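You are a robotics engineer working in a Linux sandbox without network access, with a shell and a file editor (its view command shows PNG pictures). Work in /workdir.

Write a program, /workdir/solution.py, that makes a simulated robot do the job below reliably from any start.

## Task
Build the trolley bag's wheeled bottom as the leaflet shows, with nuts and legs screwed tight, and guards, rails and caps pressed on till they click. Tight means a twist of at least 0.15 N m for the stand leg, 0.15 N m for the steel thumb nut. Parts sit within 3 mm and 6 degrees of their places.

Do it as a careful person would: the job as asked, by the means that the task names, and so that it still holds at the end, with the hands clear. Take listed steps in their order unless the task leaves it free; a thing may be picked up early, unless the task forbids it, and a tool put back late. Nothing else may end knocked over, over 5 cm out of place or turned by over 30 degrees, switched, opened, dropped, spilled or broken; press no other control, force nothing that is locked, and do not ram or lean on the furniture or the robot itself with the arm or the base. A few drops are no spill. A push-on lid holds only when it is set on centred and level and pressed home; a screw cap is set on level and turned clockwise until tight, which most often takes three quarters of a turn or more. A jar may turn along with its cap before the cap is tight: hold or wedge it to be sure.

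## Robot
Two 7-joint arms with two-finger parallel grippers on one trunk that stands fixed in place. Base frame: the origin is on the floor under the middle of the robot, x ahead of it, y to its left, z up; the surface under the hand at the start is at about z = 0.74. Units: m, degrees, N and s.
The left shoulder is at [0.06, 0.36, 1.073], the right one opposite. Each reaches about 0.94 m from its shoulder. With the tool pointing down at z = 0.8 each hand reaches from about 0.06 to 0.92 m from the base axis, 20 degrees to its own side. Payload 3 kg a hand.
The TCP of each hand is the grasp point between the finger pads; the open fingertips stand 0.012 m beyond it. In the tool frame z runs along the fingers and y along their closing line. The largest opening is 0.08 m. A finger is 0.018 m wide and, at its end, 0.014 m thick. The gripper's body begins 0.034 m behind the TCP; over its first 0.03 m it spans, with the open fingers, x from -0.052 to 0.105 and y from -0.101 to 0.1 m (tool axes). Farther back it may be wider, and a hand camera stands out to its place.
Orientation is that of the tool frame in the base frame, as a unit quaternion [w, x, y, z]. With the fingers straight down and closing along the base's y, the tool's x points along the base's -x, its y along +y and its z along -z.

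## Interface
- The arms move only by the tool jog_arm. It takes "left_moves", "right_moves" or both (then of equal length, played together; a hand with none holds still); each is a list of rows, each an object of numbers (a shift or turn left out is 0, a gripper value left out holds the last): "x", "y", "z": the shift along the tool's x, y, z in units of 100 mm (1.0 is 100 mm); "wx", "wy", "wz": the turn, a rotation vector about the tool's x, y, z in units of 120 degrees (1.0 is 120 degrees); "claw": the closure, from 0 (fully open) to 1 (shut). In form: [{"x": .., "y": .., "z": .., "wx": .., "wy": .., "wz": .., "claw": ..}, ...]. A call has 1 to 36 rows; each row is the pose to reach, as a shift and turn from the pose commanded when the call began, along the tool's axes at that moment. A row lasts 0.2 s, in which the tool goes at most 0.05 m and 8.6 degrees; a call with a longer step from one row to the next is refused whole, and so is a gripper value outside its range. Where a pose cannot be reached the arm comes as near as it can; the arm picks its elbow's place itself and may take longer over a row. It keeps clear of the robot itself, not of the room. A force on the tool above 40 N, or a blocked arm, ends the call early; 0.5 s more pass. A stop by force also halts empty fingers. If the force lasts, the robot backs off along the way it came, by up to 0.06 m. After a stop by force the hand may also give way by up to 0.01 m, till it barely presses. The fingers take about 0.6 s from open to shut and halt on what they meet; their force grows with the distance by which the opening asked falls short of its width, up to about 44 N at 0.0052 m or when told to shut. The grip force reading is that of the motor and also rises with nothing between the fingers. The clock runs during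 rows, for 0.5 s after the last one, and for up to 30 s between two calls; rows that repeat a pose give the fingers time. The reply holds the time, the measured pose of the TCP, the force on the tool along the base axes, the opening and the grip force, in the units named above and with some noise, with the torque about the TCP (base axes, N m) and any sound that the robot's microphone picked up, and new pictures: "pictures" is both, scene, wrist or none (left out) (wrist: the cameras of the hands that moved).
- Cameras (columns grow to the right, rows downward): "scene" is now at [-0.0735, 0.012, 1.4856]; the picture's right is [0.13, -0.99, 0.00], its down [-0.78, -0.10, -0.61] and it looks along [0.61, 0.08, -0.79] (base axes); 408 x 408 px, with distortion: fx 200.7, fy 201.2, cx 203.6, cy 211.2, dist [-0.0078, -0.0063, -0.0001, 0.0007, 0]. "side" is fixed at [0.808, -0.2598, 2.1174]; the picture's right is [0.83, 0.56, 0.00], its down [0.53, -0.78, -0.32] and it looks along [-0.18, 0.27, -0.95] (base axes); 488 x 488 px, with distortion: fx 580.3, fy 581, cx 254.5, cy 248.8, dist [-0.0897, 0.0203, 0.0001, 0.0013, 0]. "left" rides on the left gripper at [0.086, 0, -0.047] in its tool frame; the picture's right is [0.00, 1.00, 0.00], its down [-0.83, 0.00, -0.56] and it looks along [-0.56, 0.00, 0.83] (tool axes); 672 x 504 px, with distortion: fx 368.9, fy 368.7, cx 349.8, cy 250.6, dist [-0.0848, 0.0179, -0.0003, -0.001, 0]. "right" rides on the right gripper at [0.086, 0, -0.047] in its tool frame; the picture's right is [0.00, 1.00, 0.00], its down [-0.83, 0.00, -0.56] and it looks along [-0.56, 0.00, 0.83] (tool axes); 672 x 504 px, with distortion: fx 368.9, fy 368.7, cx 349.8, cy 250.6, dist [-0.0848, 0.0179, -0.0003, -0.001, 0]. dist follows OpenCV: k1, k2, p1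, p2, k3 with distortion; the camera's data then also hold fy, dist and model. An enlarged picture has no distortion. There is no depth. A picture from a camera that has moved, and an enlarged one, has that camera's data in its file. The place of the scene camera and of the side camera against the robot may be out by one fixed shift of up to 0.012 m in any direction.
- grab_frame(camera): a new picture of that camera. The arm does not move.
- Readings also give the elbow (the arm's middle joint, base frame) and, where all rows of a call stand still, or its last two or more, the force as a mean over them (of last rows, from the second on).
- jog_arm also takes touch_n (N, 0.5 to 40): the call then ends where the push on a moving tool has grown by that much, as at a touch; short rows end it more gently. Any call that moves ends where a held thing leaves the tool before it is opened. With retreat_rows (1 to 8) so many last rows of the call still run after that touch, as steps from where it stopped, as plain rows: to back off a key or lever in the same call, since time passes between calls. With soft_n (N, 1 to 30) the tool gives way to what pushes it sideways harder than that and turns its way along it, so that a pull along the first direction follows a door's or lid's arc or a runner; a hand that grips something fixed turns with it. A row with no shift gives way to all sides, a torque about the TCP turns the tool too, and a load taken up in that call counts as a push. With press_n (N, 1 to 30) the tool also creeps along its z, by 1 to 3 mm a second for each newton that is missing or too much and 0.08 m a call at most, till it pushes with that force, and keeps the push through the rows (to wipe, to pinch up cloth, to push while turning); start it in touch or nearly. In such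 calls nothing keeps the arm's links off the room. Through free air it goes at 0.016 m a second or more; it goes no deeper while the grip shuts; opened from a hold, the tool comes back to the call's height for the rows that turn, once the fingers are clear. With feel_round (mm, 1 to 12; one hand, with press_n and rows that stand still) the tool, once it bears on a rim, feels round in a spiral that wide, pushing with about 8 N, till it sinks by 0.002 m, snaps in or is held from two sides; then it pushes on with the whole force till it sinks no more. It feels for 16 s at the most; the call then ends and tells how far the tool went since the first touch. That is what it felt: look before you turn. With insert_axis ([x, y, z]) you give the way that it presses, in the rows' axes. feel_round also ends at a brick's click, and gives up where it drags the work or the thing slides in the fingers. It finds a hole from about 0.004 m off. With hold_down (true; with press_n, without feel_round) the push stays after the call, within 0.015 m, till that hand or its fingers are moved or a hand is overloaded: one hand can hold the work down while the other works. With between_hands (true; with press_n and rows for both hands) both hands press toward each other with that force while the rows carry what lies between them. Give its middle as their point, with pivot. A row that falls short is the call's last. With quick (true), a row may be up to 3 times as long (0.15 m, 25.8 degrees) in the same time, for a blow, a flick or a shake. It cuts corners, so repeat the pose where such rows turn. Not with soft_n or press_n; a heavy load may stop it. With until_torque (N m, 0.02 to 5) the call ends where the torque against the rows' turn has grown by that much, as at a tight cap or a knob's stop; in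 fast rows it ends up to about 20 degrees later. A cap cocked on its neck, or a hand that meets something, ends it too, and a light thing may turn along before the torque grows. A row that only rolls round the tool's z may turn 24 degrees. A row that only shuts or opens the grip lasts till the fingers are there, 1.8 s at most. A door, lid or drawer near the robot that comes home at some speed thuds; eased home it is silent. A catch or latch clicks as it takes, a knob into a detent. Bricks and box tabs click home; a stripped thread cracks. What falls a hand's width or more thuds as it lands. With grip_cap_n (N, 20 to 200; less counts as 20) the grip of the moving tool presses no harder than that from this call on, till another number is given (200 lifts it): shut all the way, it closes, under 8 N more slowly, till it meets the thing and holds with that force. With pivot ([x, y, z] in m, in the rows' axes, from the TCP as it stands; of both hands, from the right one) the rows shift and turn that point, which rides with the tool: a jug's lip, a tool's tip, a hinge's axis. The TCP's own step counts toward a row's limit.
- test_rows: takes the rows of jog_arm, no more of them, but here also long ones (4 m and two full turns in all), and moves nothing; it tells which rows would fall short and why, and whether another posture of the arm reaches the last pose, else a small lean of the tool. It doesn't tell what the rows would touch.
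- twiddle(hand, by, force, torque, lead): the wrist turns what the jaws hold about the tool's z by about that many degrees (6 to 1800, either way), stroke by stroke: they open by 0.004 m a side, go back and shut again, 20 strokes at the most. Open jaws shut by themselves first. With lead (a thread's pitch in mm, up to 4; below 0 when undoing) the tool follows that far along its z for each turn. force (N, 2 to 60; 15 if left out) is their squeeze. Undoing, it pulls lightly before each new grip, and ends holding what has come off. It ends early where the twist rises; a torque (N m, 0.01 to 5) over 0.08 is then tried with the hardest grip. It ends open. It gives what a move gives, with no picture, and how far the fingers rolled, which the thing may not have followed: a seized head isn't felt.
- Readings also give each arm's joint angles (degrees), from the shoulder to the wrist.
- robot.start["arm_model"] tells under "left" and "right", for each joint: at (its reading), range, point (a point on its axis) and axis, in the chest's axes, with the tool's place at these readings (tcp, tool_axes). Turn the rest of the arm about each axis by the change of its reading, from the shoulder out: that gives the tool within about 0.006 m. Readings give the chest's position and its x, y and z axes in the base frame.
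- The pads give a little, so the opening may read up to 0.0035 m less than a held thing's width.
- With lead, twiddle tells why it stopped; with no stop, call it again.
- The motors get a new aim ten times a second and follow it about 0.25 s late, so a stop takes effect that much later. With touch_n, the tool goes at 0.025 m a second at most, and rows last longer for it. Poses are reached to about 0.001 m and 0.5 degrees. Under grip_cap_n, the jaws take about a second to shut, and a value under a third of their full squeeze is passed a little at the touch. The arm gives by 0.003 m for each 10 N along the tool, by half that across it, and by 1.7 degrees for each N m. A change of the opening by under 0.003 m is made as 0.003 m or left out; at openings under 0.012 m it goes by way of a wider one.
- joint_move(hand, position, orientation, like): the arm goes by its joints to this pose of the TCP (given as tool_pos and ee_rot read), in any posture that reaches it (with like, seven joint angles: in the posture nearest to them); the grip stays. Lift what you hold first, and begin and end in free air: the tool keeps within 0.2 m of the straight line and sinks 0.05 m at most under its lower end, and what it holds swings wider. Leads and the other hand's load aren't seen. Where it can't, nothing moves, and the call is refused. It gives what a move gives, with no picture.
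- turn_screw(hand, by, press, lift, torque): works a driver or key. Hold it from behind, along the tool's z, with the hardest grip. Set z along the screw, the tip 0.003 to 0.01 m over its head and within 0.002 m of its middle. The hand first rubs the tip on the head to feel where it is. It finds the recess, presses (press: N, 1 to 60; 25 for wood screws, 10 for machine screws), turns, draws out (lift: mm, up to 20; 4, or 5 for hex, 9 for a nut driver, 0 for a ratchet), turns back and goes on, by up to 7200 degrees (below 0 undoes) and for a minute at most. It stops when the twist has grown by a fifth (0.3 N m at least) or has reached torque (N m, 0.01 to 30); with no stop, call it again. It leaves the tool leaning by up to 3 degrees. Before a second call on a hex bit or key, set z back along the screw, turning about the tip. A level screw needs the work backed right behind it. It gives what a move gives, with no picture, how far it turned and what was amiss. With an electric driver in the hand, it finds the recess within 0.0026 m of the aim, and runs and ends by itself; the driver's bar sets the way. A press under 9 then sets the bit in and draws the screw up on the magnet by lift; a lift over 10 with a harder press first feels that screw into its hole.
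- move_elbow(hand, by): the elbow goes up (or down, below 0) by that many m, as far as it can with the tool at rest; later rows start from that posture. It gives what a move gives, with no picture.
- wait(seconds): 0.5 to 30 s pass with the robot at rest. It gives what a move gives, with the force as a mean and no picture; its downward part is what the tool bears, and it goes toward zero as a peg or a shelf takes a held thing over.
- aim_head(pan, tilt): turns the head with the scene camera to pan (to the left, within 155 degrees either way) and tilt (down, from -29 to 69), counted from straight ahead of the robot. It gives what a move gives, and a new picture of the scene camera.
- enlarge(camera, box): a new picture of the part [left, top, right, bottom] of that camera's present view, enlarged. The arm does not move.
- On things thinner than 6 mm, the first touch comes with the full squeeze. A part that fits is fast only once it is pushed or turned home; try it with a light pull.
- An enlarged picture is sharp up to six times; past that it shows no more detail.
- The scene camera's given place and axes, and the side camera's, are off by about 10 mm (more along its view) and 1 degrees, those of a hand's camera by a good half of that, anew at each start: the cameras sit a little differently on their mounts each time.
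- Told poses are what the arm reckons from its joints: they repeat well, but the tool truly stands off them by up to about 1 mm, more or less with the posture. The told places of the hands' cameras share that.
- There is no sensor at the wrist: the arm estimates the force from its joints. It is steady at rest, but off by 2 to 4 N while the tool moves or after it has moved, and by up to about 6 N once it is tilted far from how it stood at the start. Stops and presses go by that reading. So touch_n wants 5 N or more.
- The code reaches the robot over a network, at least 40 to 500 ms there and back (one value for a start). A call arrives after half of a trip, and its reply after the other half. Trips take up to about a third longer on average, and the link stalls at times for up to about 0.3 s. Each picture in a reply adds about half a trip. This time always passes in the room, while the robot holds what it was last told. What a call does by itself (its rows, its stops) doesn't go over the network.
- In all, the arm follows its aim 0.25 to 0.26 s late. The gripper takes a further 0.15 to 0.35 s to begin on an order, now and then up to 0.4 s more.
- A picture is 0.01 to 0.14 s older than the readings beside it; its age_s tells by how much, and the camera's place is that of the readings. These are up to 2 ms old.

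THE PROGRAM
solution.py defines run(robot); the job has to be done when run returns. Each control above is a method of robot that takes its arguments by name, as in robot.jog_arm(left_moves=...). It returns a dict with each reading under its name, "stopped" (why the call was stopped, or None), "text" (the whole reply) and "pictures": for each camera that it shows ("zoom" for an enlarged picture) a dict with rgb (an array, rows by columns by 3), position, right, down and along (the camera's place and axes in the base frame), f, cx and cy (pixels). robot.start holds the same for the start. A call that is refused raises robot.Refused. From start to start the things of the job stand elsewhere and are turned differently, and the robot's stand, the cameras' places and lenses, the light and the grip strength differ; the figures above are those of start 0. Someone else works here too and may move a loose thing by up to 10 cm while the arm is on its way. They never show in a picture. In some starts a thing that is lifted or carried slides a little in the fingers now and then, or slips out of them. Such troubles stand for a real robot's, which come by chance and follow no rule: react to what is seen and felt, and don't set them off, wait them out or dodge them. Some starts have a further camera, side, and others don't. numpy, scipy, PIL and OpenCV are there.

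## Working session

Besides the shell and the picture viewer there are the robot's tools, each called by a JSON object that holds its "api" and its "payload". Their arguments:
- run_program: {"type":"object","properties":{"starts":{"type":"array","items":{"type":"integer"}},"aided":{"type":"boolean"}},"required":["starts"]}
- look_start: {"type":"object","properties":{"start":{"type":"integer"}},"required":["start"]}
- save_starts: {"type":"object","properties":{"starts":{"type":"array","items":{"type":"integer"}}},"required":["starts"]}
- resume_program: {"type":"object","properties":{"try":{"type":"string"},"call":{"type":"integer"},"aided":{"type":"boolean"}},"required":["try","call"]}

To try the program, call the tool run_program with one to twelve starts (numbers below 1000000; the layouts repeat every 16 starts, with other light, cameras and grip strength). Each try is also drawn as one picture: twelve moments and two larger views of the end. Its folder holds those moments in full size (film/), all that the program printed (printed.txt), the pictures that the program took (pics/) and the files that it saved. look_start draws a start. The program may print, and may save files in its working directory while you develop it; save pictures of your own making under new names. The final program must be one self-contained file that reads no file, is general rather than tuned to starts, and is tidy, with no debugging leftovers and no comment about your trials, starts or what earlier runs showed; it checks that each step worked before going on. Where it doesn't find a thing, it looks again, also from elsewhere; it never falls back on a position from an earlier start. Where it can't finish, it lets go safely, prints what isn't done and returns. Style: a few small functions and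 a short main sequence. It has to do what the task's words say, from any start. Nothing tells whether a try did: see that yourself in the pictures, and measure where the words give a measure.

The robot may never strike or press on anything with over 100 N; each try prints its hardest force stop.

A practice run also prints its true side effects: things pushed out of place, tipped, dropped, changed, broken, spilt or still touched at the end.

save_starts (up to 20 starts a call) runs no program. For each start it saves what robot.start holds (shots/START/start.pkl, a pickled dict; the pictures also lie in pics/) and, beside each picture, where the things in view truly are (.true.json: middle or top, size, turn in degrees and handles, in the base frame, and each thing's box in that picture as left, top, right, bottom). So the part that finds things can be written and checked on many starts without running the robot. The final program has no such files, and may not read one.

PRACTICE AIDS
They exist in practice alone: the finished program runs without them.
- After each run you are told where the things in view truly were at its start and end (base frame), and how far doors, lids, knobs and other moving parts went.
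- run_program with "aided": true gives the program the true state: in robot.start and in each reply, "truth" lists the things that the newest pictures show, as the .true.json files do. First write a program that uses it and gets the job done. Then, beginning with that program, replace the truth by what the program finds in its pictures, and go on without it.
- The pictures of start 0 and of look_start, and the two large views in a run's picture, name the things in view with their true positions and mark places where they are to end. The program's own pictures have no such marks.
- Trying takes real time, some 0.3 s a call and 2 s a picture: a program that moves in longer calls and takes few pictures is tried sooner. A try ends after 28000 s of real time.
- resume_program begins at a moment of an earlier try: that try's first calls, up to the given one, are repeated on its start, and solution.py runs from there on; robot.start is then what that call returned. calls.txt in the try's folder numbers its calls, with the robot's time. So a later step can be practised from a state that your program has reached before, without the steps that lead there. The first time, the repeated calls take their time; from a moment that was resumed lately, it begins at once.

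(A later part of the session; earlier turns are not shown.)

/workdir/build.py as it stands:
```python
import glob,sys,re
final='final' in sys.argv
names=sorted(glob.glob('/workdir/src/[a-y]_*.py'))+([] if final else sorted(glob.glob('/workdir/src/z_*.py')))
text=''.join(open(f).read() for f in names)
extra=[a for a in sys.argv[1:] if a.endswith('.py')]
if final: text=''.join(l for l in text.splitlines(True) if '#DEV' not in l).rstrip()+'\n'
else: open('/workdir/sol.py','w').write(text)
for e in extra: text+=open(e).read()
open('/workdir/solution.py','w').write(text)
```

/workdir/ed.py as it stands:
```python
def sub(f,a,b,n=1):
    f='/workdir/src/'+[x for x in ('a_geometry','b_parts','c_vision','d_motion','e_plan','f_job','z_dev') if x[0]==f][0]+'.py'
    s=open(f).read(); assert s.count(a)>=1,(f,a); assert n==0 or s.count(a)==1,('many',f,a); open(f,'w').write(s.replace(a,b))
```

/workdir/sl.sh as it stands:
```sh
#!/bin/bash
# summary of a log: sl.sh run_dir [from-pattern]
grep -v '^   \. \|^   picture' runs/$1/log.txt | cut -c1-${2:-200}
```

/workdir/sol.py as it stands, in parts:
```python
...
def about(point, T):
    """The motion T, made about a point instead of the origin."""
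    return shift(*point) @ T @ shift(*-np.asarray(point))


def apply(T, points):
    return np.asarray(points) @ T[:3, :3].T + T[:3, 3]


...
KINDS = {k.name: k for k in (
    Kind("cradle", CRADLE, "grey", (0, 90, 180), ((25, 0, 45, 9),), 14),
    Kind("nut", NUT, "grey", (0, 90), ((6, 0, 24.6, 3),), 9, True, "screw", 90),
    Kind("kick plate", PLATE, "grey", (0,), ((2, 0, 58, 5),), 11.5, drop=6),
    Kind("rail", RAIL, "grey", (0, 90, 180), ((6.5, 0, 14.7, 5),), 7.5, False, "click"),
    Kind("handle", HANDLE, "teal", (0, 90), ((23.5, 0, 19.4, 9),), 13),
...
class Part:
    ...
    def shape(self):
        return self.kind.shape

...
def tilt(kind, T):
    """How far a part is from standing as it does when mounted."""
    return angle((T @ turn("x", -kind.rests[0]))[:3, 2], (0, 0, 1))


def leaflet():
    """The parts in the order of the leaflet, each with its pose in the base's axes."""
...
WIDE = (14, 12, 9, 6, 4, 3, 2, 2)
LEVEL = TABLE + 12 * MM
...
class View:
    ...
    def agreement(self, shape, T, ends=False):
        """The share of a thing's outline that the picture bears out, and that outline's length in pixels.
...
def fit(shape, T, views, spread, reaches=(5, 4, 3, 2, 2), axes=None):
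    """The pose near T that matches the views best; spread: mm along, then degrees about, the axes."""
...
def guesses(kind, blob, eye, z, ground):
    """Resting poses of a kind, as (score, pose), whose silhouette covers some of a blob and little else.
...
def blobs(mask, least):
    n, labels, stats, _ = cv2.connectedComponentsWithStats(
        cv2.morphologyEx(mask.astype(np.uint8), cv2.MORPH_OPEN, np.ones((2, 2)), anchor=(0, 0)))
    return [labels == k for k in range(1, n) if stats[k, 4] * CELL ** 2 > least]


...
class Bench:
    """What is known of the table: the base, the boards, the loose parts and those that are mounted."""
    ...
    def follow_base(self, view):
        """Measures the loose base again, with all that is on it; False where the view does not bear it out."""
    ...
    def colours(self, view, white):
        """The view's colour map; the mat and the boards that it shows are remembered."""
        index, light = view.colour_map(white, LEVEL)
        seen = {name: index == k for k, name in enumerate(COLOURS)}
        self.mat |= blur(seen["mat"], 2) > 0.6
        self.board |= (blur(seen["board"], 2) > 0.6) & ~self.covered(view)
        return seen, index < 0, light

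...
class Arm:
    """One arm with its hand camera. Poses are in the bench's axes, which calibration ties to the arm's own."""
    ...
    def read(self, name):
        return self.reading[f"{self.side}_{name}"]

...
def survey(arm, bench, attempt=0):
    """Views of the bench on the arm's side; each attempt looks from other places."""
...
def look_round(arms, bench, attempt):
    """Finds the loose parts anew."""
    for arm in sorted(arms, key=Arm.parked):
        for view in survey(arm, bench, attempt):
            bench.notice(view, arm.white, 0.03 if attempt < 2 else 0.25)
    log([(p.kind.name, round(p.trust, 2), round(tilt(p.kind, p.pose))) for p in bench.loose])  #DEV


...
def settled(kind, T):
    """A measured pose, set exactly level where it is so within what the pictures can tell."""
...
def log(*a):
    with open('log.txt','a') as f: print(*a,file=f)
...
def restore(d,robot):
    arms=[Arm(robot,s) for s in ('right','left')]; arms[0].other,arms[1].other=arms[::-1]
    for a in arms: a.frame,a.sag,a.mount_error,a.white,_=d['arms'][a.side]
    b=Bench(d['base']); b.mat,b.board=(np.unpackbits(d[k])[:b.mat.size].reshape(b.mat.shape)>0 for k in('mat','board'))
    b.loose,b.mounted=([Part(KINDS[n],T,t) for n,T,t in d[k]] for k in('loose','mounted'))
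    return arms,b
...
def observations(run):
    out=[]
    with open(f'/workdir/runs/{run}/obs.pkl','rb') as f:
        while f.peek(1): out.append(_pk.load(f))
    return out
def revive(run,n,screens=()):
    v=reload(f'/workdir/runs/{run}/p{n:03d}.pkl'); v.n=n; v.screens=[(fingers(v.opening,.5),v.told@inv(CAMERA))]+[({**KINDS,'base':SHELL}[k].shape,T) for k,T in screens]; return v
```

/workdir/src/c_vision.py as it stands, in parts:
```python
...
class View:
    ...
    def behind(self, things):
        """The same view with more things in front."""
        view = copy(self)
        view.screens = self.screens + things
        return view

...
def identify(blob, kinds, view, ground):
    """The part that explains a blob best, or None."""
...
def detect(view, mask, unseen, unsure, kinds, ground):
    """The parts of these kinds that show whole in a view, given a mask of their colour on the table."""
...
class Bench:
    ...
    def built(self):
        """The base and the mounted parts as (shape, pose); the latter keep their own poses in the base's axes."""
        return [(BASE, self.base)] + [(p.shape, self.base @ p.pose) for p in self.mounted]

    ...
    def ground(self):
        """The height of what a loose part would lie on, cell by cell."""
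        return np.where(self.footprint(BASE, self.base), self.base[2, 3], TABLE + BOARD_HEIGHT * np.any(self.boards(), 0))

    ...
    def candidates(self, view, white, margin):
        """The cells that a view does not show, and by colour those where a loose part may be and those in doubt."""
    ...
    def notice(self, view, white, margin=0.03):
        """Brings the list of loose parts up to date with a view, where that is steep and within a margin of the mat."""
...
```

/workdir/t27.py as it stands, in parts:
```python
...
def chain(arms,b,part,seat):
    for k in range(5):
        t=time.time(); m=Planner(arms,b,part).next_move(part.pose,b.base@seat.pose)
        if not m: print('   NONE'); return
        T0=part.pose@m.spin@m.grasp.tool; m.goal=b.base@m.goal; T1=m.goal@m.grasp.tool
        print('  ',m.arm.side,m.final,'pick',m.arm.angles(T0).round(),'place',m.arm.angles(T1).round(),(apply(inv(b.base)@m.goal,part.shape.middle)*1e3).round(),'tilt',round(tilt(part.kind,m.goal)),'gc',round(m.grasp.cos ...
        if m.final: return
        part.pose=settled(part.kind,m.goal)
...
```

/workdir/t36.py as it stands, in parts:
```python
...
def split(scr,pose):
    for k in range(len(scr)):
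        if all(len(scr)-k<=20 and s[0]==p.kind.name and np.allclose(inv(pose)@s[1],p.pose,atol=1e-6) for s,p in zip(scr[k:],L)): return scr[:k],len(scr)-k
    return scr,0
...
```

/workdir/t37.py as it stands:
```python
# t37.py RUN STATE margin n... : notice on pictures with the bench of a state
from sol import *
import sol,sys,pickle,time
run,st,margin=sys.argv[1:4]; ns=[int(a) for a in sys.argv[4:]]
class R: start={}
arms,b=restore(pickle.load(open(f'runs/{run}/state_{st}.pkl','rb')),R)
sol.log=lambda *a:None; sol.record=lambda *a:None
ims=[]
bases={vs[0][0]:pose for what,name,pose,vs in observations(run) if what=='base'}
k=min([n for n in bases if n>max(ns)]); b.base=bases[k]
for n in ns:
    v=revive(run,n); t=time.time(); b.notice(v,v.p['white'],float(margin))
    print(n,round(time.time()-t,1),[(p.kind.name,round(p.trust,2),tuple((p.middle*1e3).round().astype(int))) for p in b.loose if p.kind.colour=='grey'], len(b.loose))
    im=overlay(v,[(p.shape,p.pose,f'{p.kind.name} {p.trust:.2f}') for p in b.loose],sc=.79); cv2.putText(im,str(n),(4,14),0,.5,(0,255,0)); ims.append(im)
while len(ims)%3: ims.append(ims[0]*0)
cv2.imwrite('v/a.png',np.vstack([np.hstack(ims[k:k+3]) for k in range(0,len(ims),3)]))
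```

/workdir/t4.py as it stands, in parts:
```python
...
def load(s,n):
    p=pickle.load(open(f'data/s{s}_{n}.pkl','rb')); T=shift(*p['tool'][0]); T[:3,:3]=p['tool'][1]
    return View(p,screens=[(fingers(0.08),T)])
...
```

View /workdir/v/a.png

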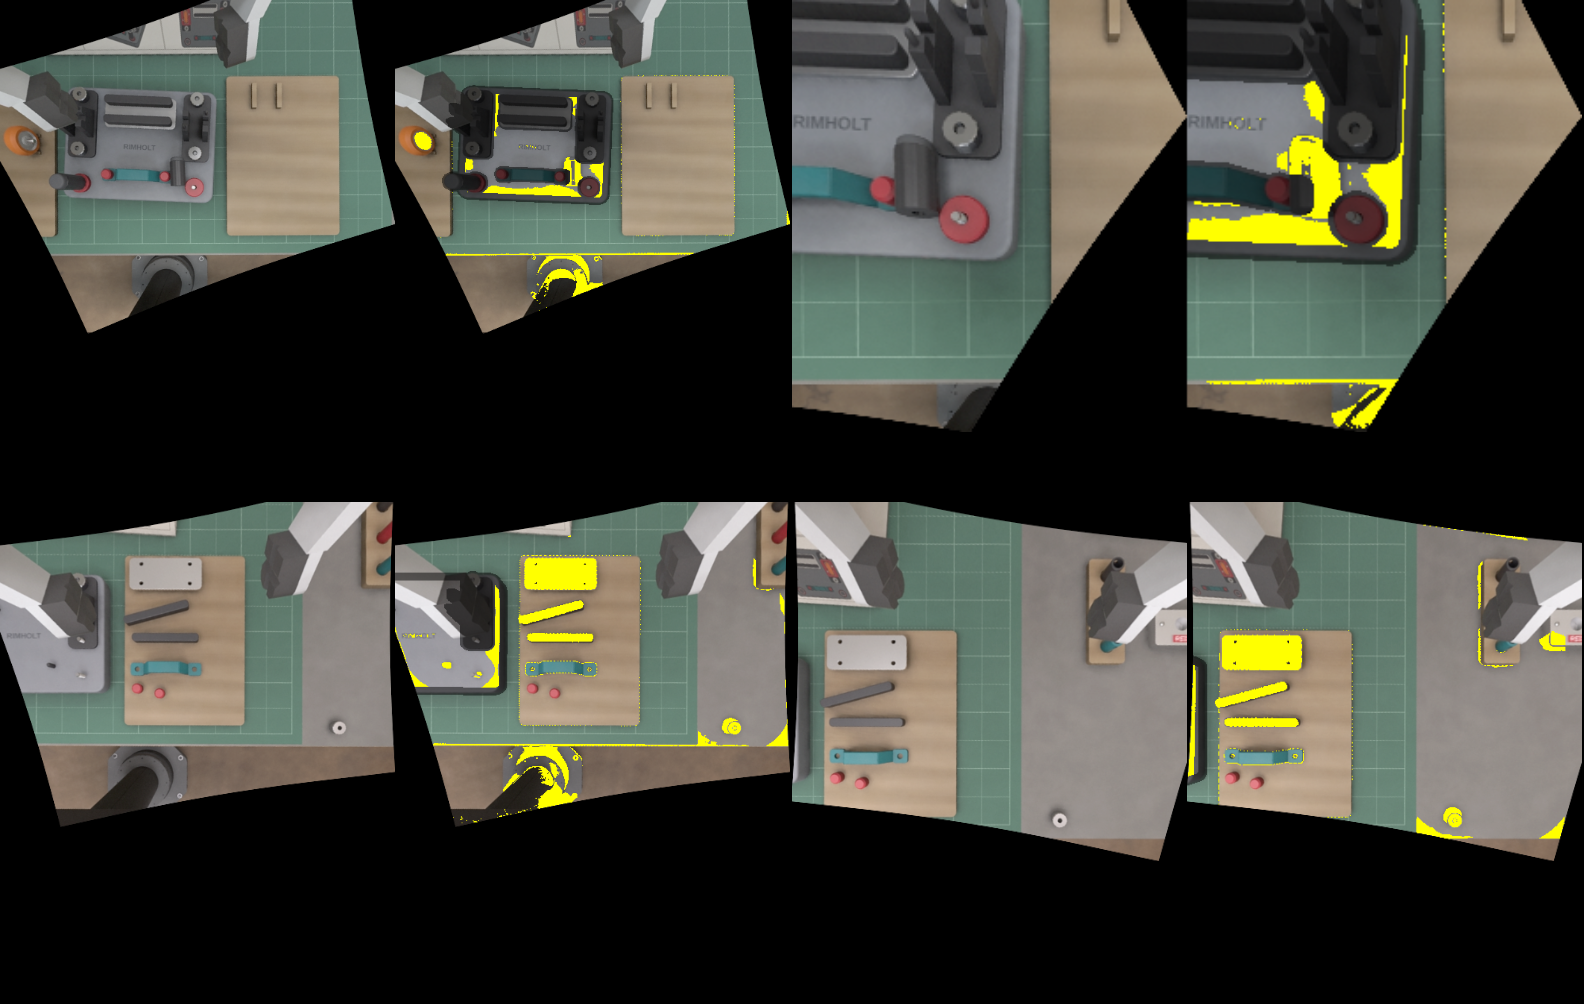

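```bash
cd /workdir; python3 - <<'E'
from ed import sub
sub('c','''        level = (light * 40).astype(np.uint8)
        stands_out = cv2.absdiff(level, cv2.medianBlur(level, 61)) > 8
''','')
sub('c','''        masks["grey"] = seen["grey"] & free & ~rim & ~covered & (stands_out | (beyond == 0) & ~base), covered | rim
''','''        grey = seen["grey"] & free & ~rim & ~covered
        grey = grey & ~base & (beyond == 0) | standing_out(light, grey & base) | standing_out(light, grey & (beyond > 0))
        masks["grey"] = grey, covered | rim
''')
sub('c','''def hull(mask):''','''def standing_out(light, surface):
    """The cells of a plain surface that are much brighter or darker than it is round about."""
    if not surface.any():
        return surface
    level = np.uint8(40 * np.where(surface, light, np.median(light[surface])))
    return surface & (cv2.absdiff(level, cv2.medianBlur(level, 61)) > 8)


def hull(mask):''')
sub('c','''    def notice(self, view, white, margin=0.03):
        """Brings the list of loose parts up to date with a view, where that is steep and within a margin of the mat."""
        unseen, masks = self.candidates(view, white, margin)
''','''    def notice(self, view, white, lost=None):
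        """Brings the list of loose parts up to date with a view; a lost kind is also looked for beside the mat."""
        unseen, masks = self.candidates(view, white, 0.25 if lost else 0.03)
''')
sub('c','''        for colour in sorted({k.colour for k in wanted}):
            (mask, unsure), alike = masks[colour], [k for k in wanted if k.colour == colour]
            rivals += detect(view.behind(self.built()[1:]), mask & ~taken, unseen, unsure, alike, self.ground())
''','''        for colour, (mask, unsure) in masks.items():
            alike = [k for k in wanted if k.colour == colour and lost in (None, k)]
            if alike:
                rivals += detect(view.behind(self.built()[1:]), mask & ~taken, unseen, unsure, alike, self.ground())
''')
sub('f','''def look_round(arms, bench, attempt):
    """Finds the loose parts anew."""
    for arm in sorted(arms, key=Arm.parked):
        for view in survey(arm, bench, attempt):
            bench.notice(view, arm.white, 0.03 if attempt < 2 else 0.25)
''','''def look_round(arms, bench, kind, attempt):
    """Finds the loose parts anew, and searches more widely where none of the kind turns up."""
    views = [(view, arm.white) for arm in sorted(arms, key=Arm.parked) for view in survey(arm, bench, attempt)]
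    for lost in (None, kind):
        if not (lost and bench.lying(kind)):
            for view, white in views:
                bench.notice(view, white, lost)
''')
sub('f','return look_round(arms, bench, attempt)','return look_round(arms, bench, seat.kind, attempt)')
sub('f','''    alike = [p for p in bench.loose if p.kind is seat.kind]
    if not alike:''','''    alike = bench.lying(seat.kind)
    if not alike:''')
sub('f','''    found = [p for p in bench.loose if p.kind is part.kind and norm(p.middle - part.middle) < 0.03]''','''    found = [p for p in bench.lying(part.kind) if norm(p.middle - part.middle) < 0.03]''')
sub('c','''    def missing(self, kind):''','''    def lying(self, kind):
        return [p for p in self.loose if p.kind is kind]

    def missing(self, kind):''')
E
python3 build.py; sed -i "s/b.notice(v,v.p\['white'\],float(margin))/b.notice(v,v.p['white'],KINDS.get(margin))/" t37.py; python3 t38.py 022_start27:15:251 022_start27:15:246 022_start18:5:128 022_start27:15:247; for n in 246 247 251 256 264 269; do python3 t37.py 022_start27 15 - $n; done; cp v/a.png v/b.png; python3 t37.py 022_start18 5 nut 126 127 128 129 139 140 141;  python3 t38.py 022_start27:15:251 022_start27:15:246 022_start18:5:128 022_start27:15:247
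```

```text
246 0.6 [('leg', 0.67, (515, 129, 777))] 5
247 0.6 [('leg', 0.67, (515, 129, 777))] 5
251 1.1 [('leg', 0.67, (515, 129, 777))] 5
256 1.8 [('leg', 0.63, (541, -146, 780))] 5
264 0.5 [] 4
269 0.9 [] 4
126 1.6 [('kick plate', 0.85, (644, -234, 756)), ('rail', 0.92, (525, -233, 756)), ('rail', 0.83, (573, -217, 752)), ('leg', 0.82, (492, 220, 763)), ('leg', 0.75, (375, 270, 762))] 14
127 1.8 [('nut', 0.38, (561, -211, 760)), ('kick plate', 0.95, (645, -233, 757)), ('rail', 0.92, (527, -233, 756)), ('rail', 0.75, (574, -216, 751)), ('leg', 0.82, (492, 220, 763)), ('leg', 0.75, (375, 270, 762))] 15
128 2.3 [('nut', 0.8, (358, -561, 747)), ('kick plate', 0.7, (645, -234, 757)), ('rail', 0.92, (526, -234, 756)), ('rail', 0.91, (575, -217, 752)), ('leg', 0.82, (492, 220, 763)), ('leg', 0.75, (375, 270, 762))] 15
129 2.8 [('nut', 0.8, (358, -561, 747)), ('kick plate', 0.66, (645, -235, 756)), ('rail', 0.92, (574, -218, 752)), ('rail', 0.91, (526, -234, 756)), ('leg', 0.85, (491, 219, 763)), ('leg', 0.75, (375, 270, 762))] 15
139 2.4 [('nut', 0.79, (358, -561, 747)), ('kick plate', 0.73, (645, -234, 757)), ('rail', 0.91, (526, -234, 756)), ('rail', 0.91, (574, -217, 753)), ('leg', 0.85, (491, 219, 763)), ('leg', 0.75, (375, 270, 762))] 15
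140 3.1 [('nut', 0.79, (358, -561, 747)), ('kick plate', 0.73, (645, -234, 757)), ('rail', 0.91, (526, -233, 756)), ('rail', 0.91, (574, -217, 753)), ('leg', 0.84, (491, 220, 763)), ('leg', 0.75, (375, 270, 762))] 15
141 3.1 [('nut', 0.83, (359, -562, 747)), ('kick plate', 0.83, (645, -233, 756)), ('rail', 0.91, (574, -216, 754)), ('rail', 0.81, (527, -233, 755)), ('leg', 0.84, (491, 220, 763)), ('leg', 0.75, (375, 270, 762))] 15
```

View /workdir/v/a.png

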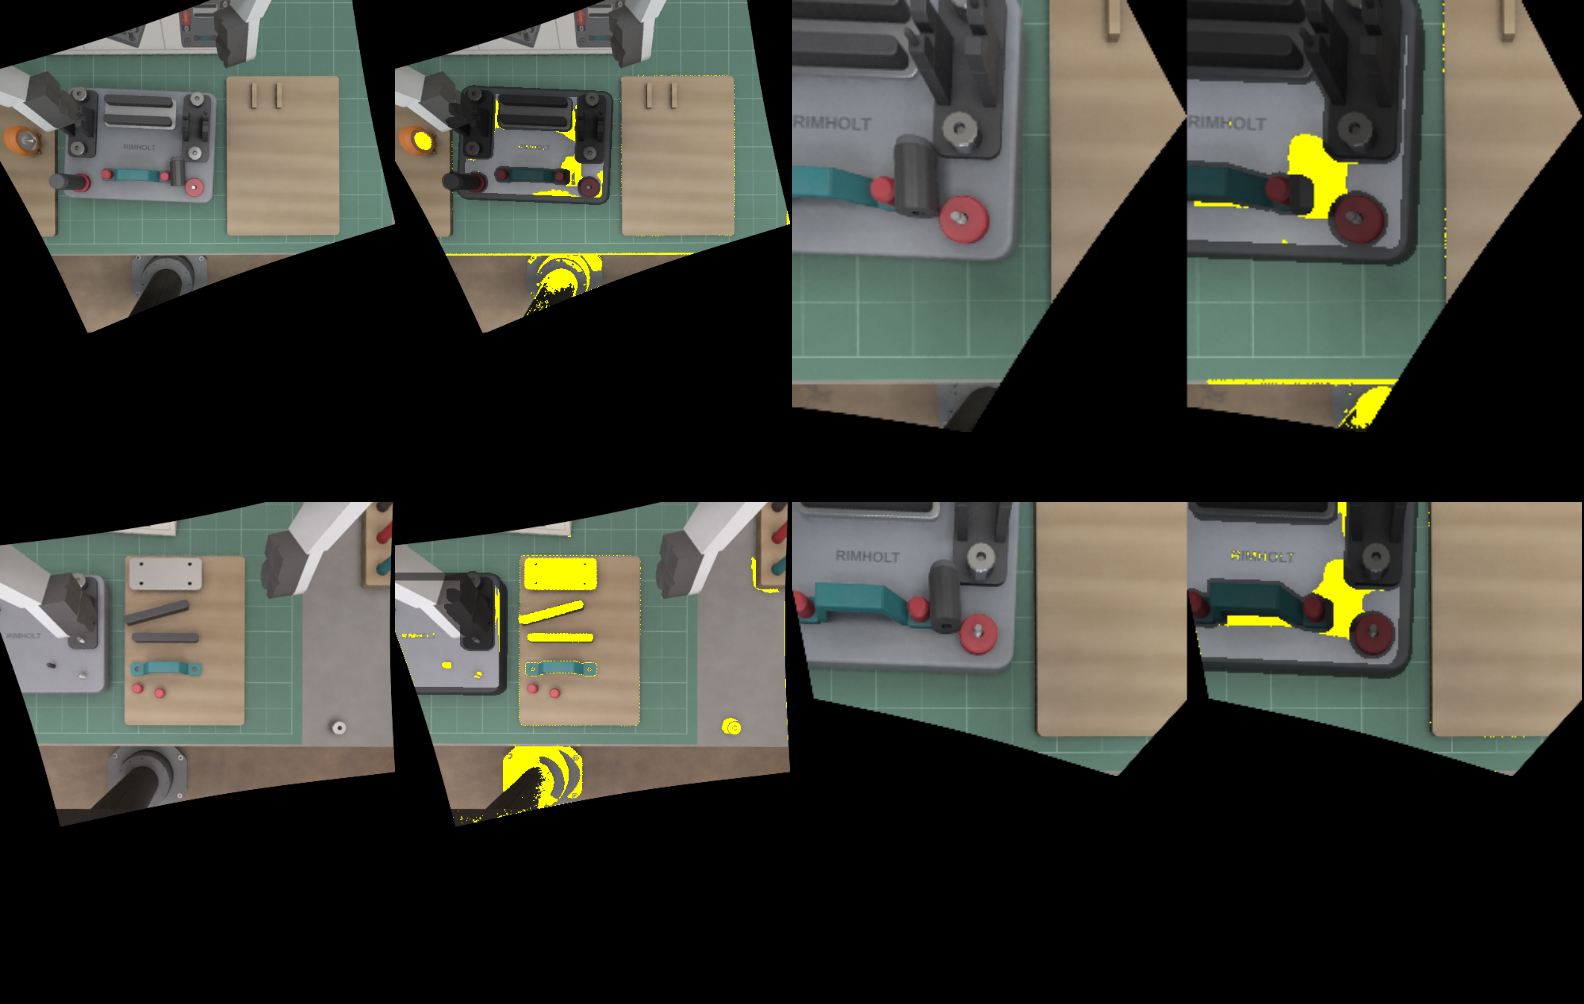

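```bash
cd /workdir; cat > t39.py <<'E'
# t39.py kind RUN:STATE:n ... guesses
from sol import *
import sol,sys,pickle,time
class R: start={}
sol.log=lambda *a:None; sol.record=lambda *a:None
kind=KINDS[sys.argv[1]]
for a in sys.argv[2:]:
    run,st,n=a.split(':'); n=int(n)
    arms,b=restore(pickle.load(open(f'runs/{run}/state_{st}.pkl','rb')),R)
    bases={vs[0][0]:pose for what,name,pose,vs in observations(run) if what=='base'}
    b.base=bases[min([k for k in bases if k>n])]
    v=revive(run,n); b.follow_base(v); unseen,masks=b.candidates(v,v.p['white'],0.03); mask,unsure=masks[kind.colour]
    vb=v.behind(b.built()[1:])
    for blob in blobs(mask,130e-6):
        g=guesses(kind,np.where(blob,1,.5*(unseen|unsure)),v.eye,LEVEL,b.ground())
        for s,T in sorted(g,key=lambda t:-t[0])[:6]:
            if norm(apply(T,kind.shape.middle)[:2]-(.538,-.152))>.05: continue
            S=fit(kind.shape,T,[vb],(4,4,2,8,8,8)); W=fit(kind.shape,T,[vb],(4,4,2,8,8,8),WIDE)
            print(n,round(s,2),(apply(T,kind.shape.middle)*1e3).round(),T[:3,2].round(2),'narrow',round(vb.agreement(kind.shape,S)[0],2),'wide',round(vb.agreement(kind.shape,W)[0],2),(apply(W,kind.shape.middle)*1e3).round(),W[:3,2].round(2))
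E
python3 t39.py leg 022_start27:15:251 022_start27:15:246 022_start27:15:247 022_start27:15:256
```

```text
251 0.4 [ 495. -138.  794.] [0. 0. 1.] narrow 0.12 wide 0.2 [ 500. -141.  794.] [ 0.05 -0.    1.  ]
251 0.39 [ 495. -141.  794.] [ 0. -0. -1.] narrow 0.13 wide 0.19 [ 500. -145.  793.] [-0.06  0.03 -1.  ]
251 0.57 [ 547. -166.  794.] [ 0. -0. -1.] narrow 0.41 wide 0.39 [ 548. -164.  794.] [-0.01  0.12 -0.99]
251 0.56 [ 548. -165.  794.] [0. 0. 1.] narrow 0.46 wide 0.46 [ 549. -164.  794.] [ 0.06 -0.12  0.99]
251 0.42 [ 540. -165.  781.] [0.98 0.17 0.  ] narrow 0.63 wide 0.79 [ 540. -162.  785.] [1.   0.04 0.02]
251 0.42 [ 540. -165.  781.] [-0.98 -0.17  0.  ] narrow 0.52 wide 0.69 [ 534. -163.  783.] [-0.99 -0.04 -0.12]
251 0.42 [ 540. -163.  781.] [0.94 0.34 0.  ] narrow 0.5 wide 0.78 [ 540. -162.  785.] [1.   0.04 0.02]
251 0.42 [ 540. -163.  781.] [-0.94 -0.34  0.  ] narrow 0.37 wide 0.69 [ 534. -163.  783.] [-0.99 -0.04 -0.1 ]
246 0.45 [ 539. -169.  781.] [0.94 0.34 0.  ] narrow 0.38 wide 0.36 [ 540. -167.  781.] [0.94 0.27 0.21]
246 0.45 [ 539. -169.  781.] [-0.94 -0.34  0.  ] narrow 0.28 wide 0.29 [ 539. -168.  781.] [-0.95 -0.3  -0.08]
246 0.45 [ 539. -164.  781.] [ 1. -0.  0.] narrow 0.64 wide 0.61 [ 539. -163.  784.] [ 0.99 -0.04  0.1 ]
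246 0.45 [ 539. -164.  781.] [-1.  0.  0.] narrow 0.45 wide 0.56 [ 539. -162.  782.] [-0.96  0.16 -0.24]
246 0.39 [ 532. -189.  794.] [ 0. -0. -1.] narrow 0.2 wide 0.22 [ 534. -187.  796.] [ 0.08  0.03 -1.  ]
246 0.38 [ 535. -184.  794.] [0. 0. 1.] narrow 0.25 wide 0.3 [ 538. -183.  794.] [0.02 0.05 1.  ]
247 0.43 [ 539. -164.  781.] [0.94 0.34 0.  ] narrow 0.4 wide 0.55 [ 541. -162.  781.] [0.99 0.05 0.13]
247 0.43 [ 539. -164.  781.] [-0.94 -0.34  0.  ] narrow 0.3 wide 0.52 [ 540. -162.  778.] [-0.99 -0.05 -0.16]
247 0.42 [ 522. -169.  794.] [ 0. -0. -1.] narrow 0.23 wide 0.34 [ 526. -163.  792.] [-0.04  0.13 -0.99]
247 0.42 [ 526. -167.  794.] [0. 0. 1.] narrow 0.27 wide 0.35 [ 528. -163.  794.] [ 0.   -0.07  1.  ]
247 0.41 [ 538. -161.  781.] [ 1. -0.  0.] narrow 0.55 wide 0.76 [ 540. -162.  782.] [ 1.    0.06 -0.04]
247 0.41 [ 538. -161.  781.] [-1.  0.  0.] narrow 0.54 wide 0.49 [ 539. -162.  779.] [-0.99 -0.03 -0.15]
256 0.47 [ 540. -150.  781.] [ 1. -0.  0.] narrow 0.52 wide 0.6 [ 541. -145.  781.] [ 1.    0.02 -0.04]
256 0.47 [ 540. -150.  781.] [-1.  0.  0.] narrow 0.42 wide 0.4 [ 542. -153.  781.] [-0.99  0.09 -0.14]
256 0.43 [ 541. -150.  781.] [ 0.98 -0.17  0.  ] narrow 0.46 wide 0.41 [ 541. -153.  782.] [ 0.97 -0.23  0.11]
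256 0.43 [ 541. -150.  781.] [-0.98  0.17  0.  ] narrow 0.38 wide 0.35 [ 537. -151.  782.] [-0.94  0.34 -0.09]
256 0.33 [ 550. -143.  794.] [ 0. -0. -1.] narrow 0.36 wide 0.37 [ 549. -143.  794.] [-0.04 -0.1  -0.99]
256 0.32 [ 551. -148.  794.] [0. 0. 1.] narrow 0.34 wide 0.32 [ 553. -153.  794.] [ 0.06 -0.02  1.  ]
```

```bash
cd /workdir; python3 - <<'E'
from ed import sub
sub('c','least = max([0.45] +','least = max([0.35] +')
E
python3 build.py; for n in 246 247 251 256 264 269; do python3 t37.py 022_start27 15 - $n; done; cat t15.py; cat t27.py
```

```text
246 0.8 [('leg', 0.67, (515, 129, 777)), ('leg', 0.6, (539, -163, 784))] 6
247 0.9 [('leg', 0.67, (515, 129, 777)), ('leg', 0.56, (541, -162, 780))] 6
251 1.7 [('leg', 0.78, (540, -162, 785)), ('leg', 0.67, (515, 129, 777))] 6
256 2.0 [('leg', 0.63, (541, -146, 780))] 5
264 0.7 [('leg', 0.8, (541, -161, 782))] 5
269 1.1 [('leg', 0.37, (542, -162, 782))] 5
from sol import *
import sys,glob,pickle,json,time
cal=pickle.load(open('cal9b.pkl','rb'))
ims=[]
for s in map(int,sys.argv[1:]):
    b=None; VV=[]
    for side in ('right','left'):
        E,base=cal[s,side]
        if b is None: b=Bench(levelled(base)); b.base[2,3]=TABLE+BASE_HEIGHT
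        F=shift(*b.base[:3,3]-base[:3,3])
        V=[v for v in map(reload,sorted(glob.glob(f'runs/009_start{s}/p0*.pkl'))) if v.p['side']==side and v.p['tag'] in('survey','high')]
        for v in V: v.told=F@v.told; v.screens=[(fingers(0.08,.5),v.told@inv(CAMERA))]; v.pose=v.told@E; v.white=mat_colour(v)
        VV+=V
    for v in VV: b.colours(v,v.white)
    t=time.time()
    for v in VV:
        if v.p['tag']=='survey': b.notice(v,v.white)
    from collections import Counter
    print(s,round(time.time()-t),Counter(p.kind.name for p in b.loose))
    print([(p.kind.name,round(p.trust,2),round(tilt(p.kind,p.pose))) for p in b.loose])
    h=b.heights(); im=cv2.applyColorMap(((h-TABLE)*3000).clip(0,255).astype(np.uint8),cv2.COLORMAP_JET); im[~b.on_mat()]//=2
    for p in b.loose: i,j=cells(p.middle); cv2.putText(im,p.kind.name[:5],(int(j),int(i)),0,.4,(255,255,255))
    ims.append(im[60:620,120:1000])
cv2.imwrite('v/a.png',np.vstack([np.hstack(ims[k:k+2]) for k in range(0,len(ims),2)]))
from sol import *
import pickle,time,sys
class R: start={}
import sol
sol.log=lambda *a:print('     ',*a)
def chain(arms,b,part,seat):
    for k in range(5):
        t=time.time(); m=Planner(arms,b,part).next_move(part.pose,b.base@seat.pose)
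        if not m: print('   NONE'); return
        T0=part.pose@m.spin@m.grasp.tool; m.goal=b.base@m.goal; T1=m.goal@m.grasp.tool
        print('  ',m.arm.side,m.final,'pick',m.arm.angles(T0).round(),'place',m.arm.angles(T1).round(),(apply(inv(b.base)@m.goal,part.shape.middle)*1e3).round(),'tilt',round(tilt(part.kind,m.goal)),'gc',round(m.grasp.cost,1),m.stroke,'%.1fs'%(time.time()-t))
        if m.final: return
        part.pose=settled(part.kind,m.goal)
if __name__=='__main__':
  for run,st in [a.split(':') for a in sys.argv[1:]]:
    d=pickle.load(open(f'runs/018_start{run}/state_{st}.pkl','rb')); seat=leaflet()[int(st)]
    n=sum(p[0]==seat.kind.name and p[2]>.5 for p in d['loose'])
    for i in range(n):
        arms,b=restore(d,R)
        part=[p for p in b.loose if p.kind is seat.kind and p.trust>.5][i]
        part.pose=settled(part.kind,part.pose); print(run,st,part.kind.name,(part.middle*1e3).round(),round(tilt(part.kind,part.pose)))
        chain(arms,b,part,seat)
```

```bash
cd /workdir; cat > t40.py <<'E'
# initial survey offline
from sol import *
import sol,sys,pickle,time,glob
from collections import Counter
class R: start={}
sol.log=lambda *a:None; sol.record=lambda *a:None
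for run in sys.argv[1:]:
    d=pickle.load(open(f'runs/{run}/state_0.pkl','rb')); arms,old=restore(d,R)
    ns=[int(l.split()[1]) for l in open(f'runs/{run}/log.txt').read().split('STATE')[0].split('\n') if 'picture' in l and 'survey' in l]
    b=Bench(d['base']); V=[revive(run,n) for n in ns]; t=time.time()
    for v in V: b.colours(v,v.p['white'])
    for v in V: b.notice(v,v.p['white'])
    want=Counter(p.kind.name for p in leaflet()); c=Counter(p.kind.name for p in b.loose); o=Counter(p.kind.name for p in old.loose)
    print(run,round(time.time()-t),'new',dict(c-want),dict(want-c),'old',dict(o-want),dict(want-o),'weak',[(p.kind.name,round(p.trust,2)) for p in b.loose if p.trust<.55],'moved',[(p.kind.name,round(p.trust,2)) for p in b.loose if min([1]+[norm(p.middle-q.middle) for q in old.lying(p.kind)])>.004],flush=True)
E
export OMP_NUM_THREADS=1 OPENBLAS_NUM_THREADS=1; (python3 t40.py 022_start{17,18,19,20,21,22} > /tmp/a.txt & python3 t40.py 022_start{23,25,26,27,30,31} > /tmp/b.txt; wait); cat /tmp/a.txt /tmp/b.txt
cat > t41.py <<'E'
from t27 import *
for run,st in [a.split(':') for a in sys.argv[1:]]:
    d=pickle.load(open(f'runs/{run}/state_{st}.pkl','rb')); seat=leaflet()[int(st)]
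    n=sum(p[0]==seat.kind.name and p[2]>.5 for p in d['loose'])
    for i in range(n):
        arms,b=restore(d,R)
        part=[p for p in b.loose if p.kind is seat.kind and p.trust>.5][i]
        part.pose=settled(part.kind,part.pose); print(run,st,part.kind.name,(part.middle*1e3).round(),round(tilt(part.kind,part.pose)))
        chain(arms,b,part,seat)
E
python3 t41.py 022_start25:6 022_start25:12 022_start25:13;  ./sl.sh 022_start25 150 | grep -B12 -A22 "no way to bring" | head -80
```

```text
022_start17 20 new {} {'leg': 1} old {} {'leg': 1} weak [] moved []
022_start18 21 new {} {} old {} {} weak [] moved []
022_start19 17 new {} {} old {} {} weak [('cradle', 0.52)] moved []
022_start20 19 new {'nut': 2} {} old {} {} weak [] moved [('nut', 0.6), ('nut', 0.58)]
022_start21 20 new {} {} old {} {} weak [] moved []
022_start22 17 new {} {} old {} {} weak [] moved []
022_start23 17 new {} {} old {} {} weak [] moved []
022_start25 22 new {} {} old {} {} weak [] moved []
022_start26 19 new {} {} old {} {} weak [('cradle', 0.42)] moved []
022_start27 19 new {'rail': 1} {'leg': 1} old {} {'leg': 1} weak [] moved [('rail', 0.58)]
022_start30 20 new {} {} old {} {} weak [] moved []
022_start31 17 new {'nut': 1} {'leg': 1} old {} {'leg': 1} weak [] moved [('nut', 0.58)]
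022_start25 6 kick plate [ 597. -187.  756.] 0
      cost inf direct inf start inf finish 0.4 0
   NONE
022_start25 12 collar [311. 482. 748.] 24
      cost 15.0 direct 15.0 start 5.2 finish 0.0 0
   left True pick [15.  7. -6.] place [-31.  30.   0.] [-76. 108.   4.] tilt 0 gc 2.4 0 0.5s
022_start25 12 collar [306. 335. 746.] 16
      cost inf direct inf start inf finish 0.0 0
   NONE
022_start25 13 collar [307. 336. 750.] 19
      cost 16.7 direct 16.7 start 4.5 finish 0.0 264
   left True pick [-16.  22.   5.] place [-46.  40.   0.] [ -76. -108.    4.] tilt 0 gc 2.4 0 2.1s
gap nut [-0.1  0.   0. ] [ 0.   0.1 -0. ] [  0.73 337.75]
taken -0.8 [-0.2 -0.2  0.1 -0.1  0.2 -0.1]
base [ 0.2 -0.  -0.2 -0.2 -0.  -0.1] [   0.81 1067.14]
base [ 0.1 -0.2 -0.2 -0.2 -0.  -0. ] [   0.89 1011.51]
base [-0.2  0.1 -0.1 -0.2 -0.   0. ] [  0.89 996.34]
base [-0.1  0.1 -0.2 -0.2 -0.  -0.2] [  0.84 978.71]
tight nut 0 1 0 0.2 30/38 44/38 37/42 38/42
base [-0.2  0.2 -0.3 -0.1  0.   0.1] [  0.88 914.7 ]
gap nut [-0.1 -0.  -0.1] [-0.1  0.1 -0. ] [  0.7  337.02]
STATE 6 1633.6
measure kick plate [ 596.7 -185.2  757.4] 0.0 0.1 [0.97, 0.92] [1273]
cost inf direct inf start inf finish 0.4 0
TROUBLE there is no way to bring the kick plate to its place
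base [-0.4 -0.7 -0.3 -0.   0.  -0. ] [   0.9  1378.16]
base [ 0.3 -0.3  0.1 -0.  -0.   0. ] [  0.91 575.34]
gap kick plate [ 0.1 -0.   0.1] [ 0.1 -0.1 -0.2] [  0.03 809.16]
base [-0.   0.3  0.1 -0.2  0.  -0.2] [  0.91 731.65]
gap kick plate [-0.1 -0.2 12.6] [-0.1  0.6  0.2] [   0.14 1082.28]
stray kick plate [ 15.4 -10.7  -1.4] 0.31
[('kick plate', 0.69, 1), ('rail', 0.92, 0), ('rail', 0.92, 1), ('handle', 0.79, 1), ('cap', 0.85, 1), ('cap', 0.84, 1), ('collar', 0.75, 23), ('colla
measure kick plate [ 596.6 -185.2  758. ] 0.0 0.3 [0.97, 0.91] [1276]
cost inf direct inf start inf finish 1.2 0
TROUBLE there is no way to bring the kick plate to its place
base [-0.1 -0.  -0.3 -0.  -0.   0.1] [   0.9  1376.67]
base [ 0.1 -0.   0.1 -0.  -0.   0. ] [  0.93 673.33]
gap kick plate [ 0.1 -0.   0.4] [-0.1 -0.  -0.1] [  0.04 823.32]
base [ 0.   0.1  0.  -0.2  0.  -0.2] [  0.93 810.67]
gap kick plate [ 0.4 -0.3 15.2] [ 0.4  0.1 -0.2] [   0.16 1106.31]
stray kick plate [ 14.2 -10.8   1.7] 0.27
[('kick plate', 0.83, 0), ('rail', 0.81, 1), ('rail', 0.77, 7), ('handle', 0.8, 1), ('cap', 0.87, 1), ('cap', 0.85, 1), ('collar', 0.77, 24), ('collar
measure kick plate [ 596.7 -185.3  757.5] 0.0 0.1 [0.98, 0.92] [1308]
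cost 38.6 direct inf start 13.7 finish 1.8 2
plan right False [ 90. -30.  -3.] [ -0. -30.  -3.] [-6.  0.  0.] 0 5.4 0
measure kick plate [ 596.8 -185.1  757.4] 0.0 0.2 [0.98, 0.92, 0.89] [2035]
taken -0.6 [ 0.2  0.3  0.7 -0.   0.1 -0.3]
held kick plate [-1.1 -0.1  0.5  0.1  0.   0.2] 0.41
base [ 0.   0.8  0.1 -0.   0.   0.2] [  0.81 399.7 ]
lowered [ 0.  -0.7  3.6]
measure kick plate [478.1  68.6 769.6] 0.0 0.1 [0.96, 0.96] [1189]
cost 9.4 direct 9.4 start 3.9 finish 1.8 0
plan left True [-1. -0.  0.] [-90.  -0.   0.] [62. -0.  0.] 0 2.4 0
measure kick plate [478.1  68.7 769.5] 0.0 0.1 [0.96, 0.96, 0.94] [1897]
taken -0.8 [ 0.1  0.1  0.1 -0.1 -0.2  0.1]
held kick plate [-0.5  0.  -0.   0.2  0.1  0.1] 0.77
base [ 0.1  0.8  0.  -0.  -0.  -0.3] [  0.91 362.96]
```

```bash
cd /workdir; python3 - <<'E'
from ed import sub
sub('c','def identify(blob, kinds, view, ground):','def identify(blob, kinds, view, ground, least):')
sub('c','''    """The part that explains a blob best, or None."""''','''    """The part that explains a blob best, or None; least is the lowest score of a silhouette worth fitting."""''')
sub('c','least = max([0.35] +','least = max([least] +')
sub('c','def detect(view, mask, unseen, unsure, kinds, ground):','def detect(view, mask, unseen, unsure, kinds, ground, least):')
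sub('c','kinds, view, ground)\n        if part','kinds, view, ground, least)\n        if part')
sub('c','''                rivals += detect(view.behind(self.built()[1:]), mask & ~taken, unseen, unsure, alike, self.ground())
''','''                rivals += detect(view.behind(self.built()[1:]), mask & ~taken, unseen, unsure, alike, self.ground(),
                                 0.33 if lost else 0.45)
''')
E
python3 build.py; cat t28.py; python3 t28.py 022_start25:6; grep "picture" runs/022_start25/log.txt | grep -n "kick" | head
```

```text
from sol import *
import pickle,sys
class R: start={}
ims=[]
for a in sys.argv[1:]:
    run,st=a.split(':')
    d=pickle.load(open(f'runs/{run}/state_{st}.pkl','rb')); arms,b=restore(d,R)
    print([(p.kind.name,round(p.trust,2),(apply(inv(b.base),p.middle)*1e3).round()[:2].tolist()) for p in b.loose])
    h=b.heights(); im=cv2.applyColorMap((np.sqrt(((h-TABLE)/0.15).clip(0,1))*255).astype(np.uint8),cv2.COLORMAP_TURBO)
    im[~b.on_mat()]//=2
    i,j=cells(b.base[:3,3]); im=im[max(0,i-190):i+260,max(0,j-380):j+380][::-1,::-1]; ims.append(np.pad(im,((0,450-im.shape[0]),(0,760-im.shape[1]),(0,0))))
while len(ims)%2: ims.append(ims[0]*0)
cv2.imwrite('v/a.png',np.vstack([np.hstack(ims[k:k+2]) for k in range(0,len(ims),2)]))
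[('kick plate', 0.67, [114.0, -254.0]), ('rail', 0.93, [44.0, -254.0]), ('rail', 0.92, [-4.0, -254.0]), ('handle', 0.79, [-63.0, -254.0]), ('cap', 0.89, [-128.0, -279.0]), ('cap', 0.84, [-116.0, -185.0]), ('collar', 0.74, [-180.0, 269.0]), ('collar', 0.73, [-175.0, 413.0]), ('leg', 0.78, [-115.0, 208.0]), ('leg', 0.75, [-60.0, 228.0]), ('wheel', 0.75, [106.0, 215.0]), ('wheel', 0.72, [18.0, 215.0]), ('guard', 0.91, [-52.0, 302.0]), ('guard', 0.89, [-53.0, 389.0])]
157:   picture 157 inspect kick plate
158:   picture 158 inspect kick plate
170:   picture 170 inspect kick plate
171:   picture 171 inspect kick plate
185:   picture 185 inspect kick plate
186:   picture 186 inspect kick plate
187:   picture 187 over kick plate
188:   picture 188 hover kick plate
189:   picture 189 inspect kick plate
190:   picture 190 inspect kick plate
```

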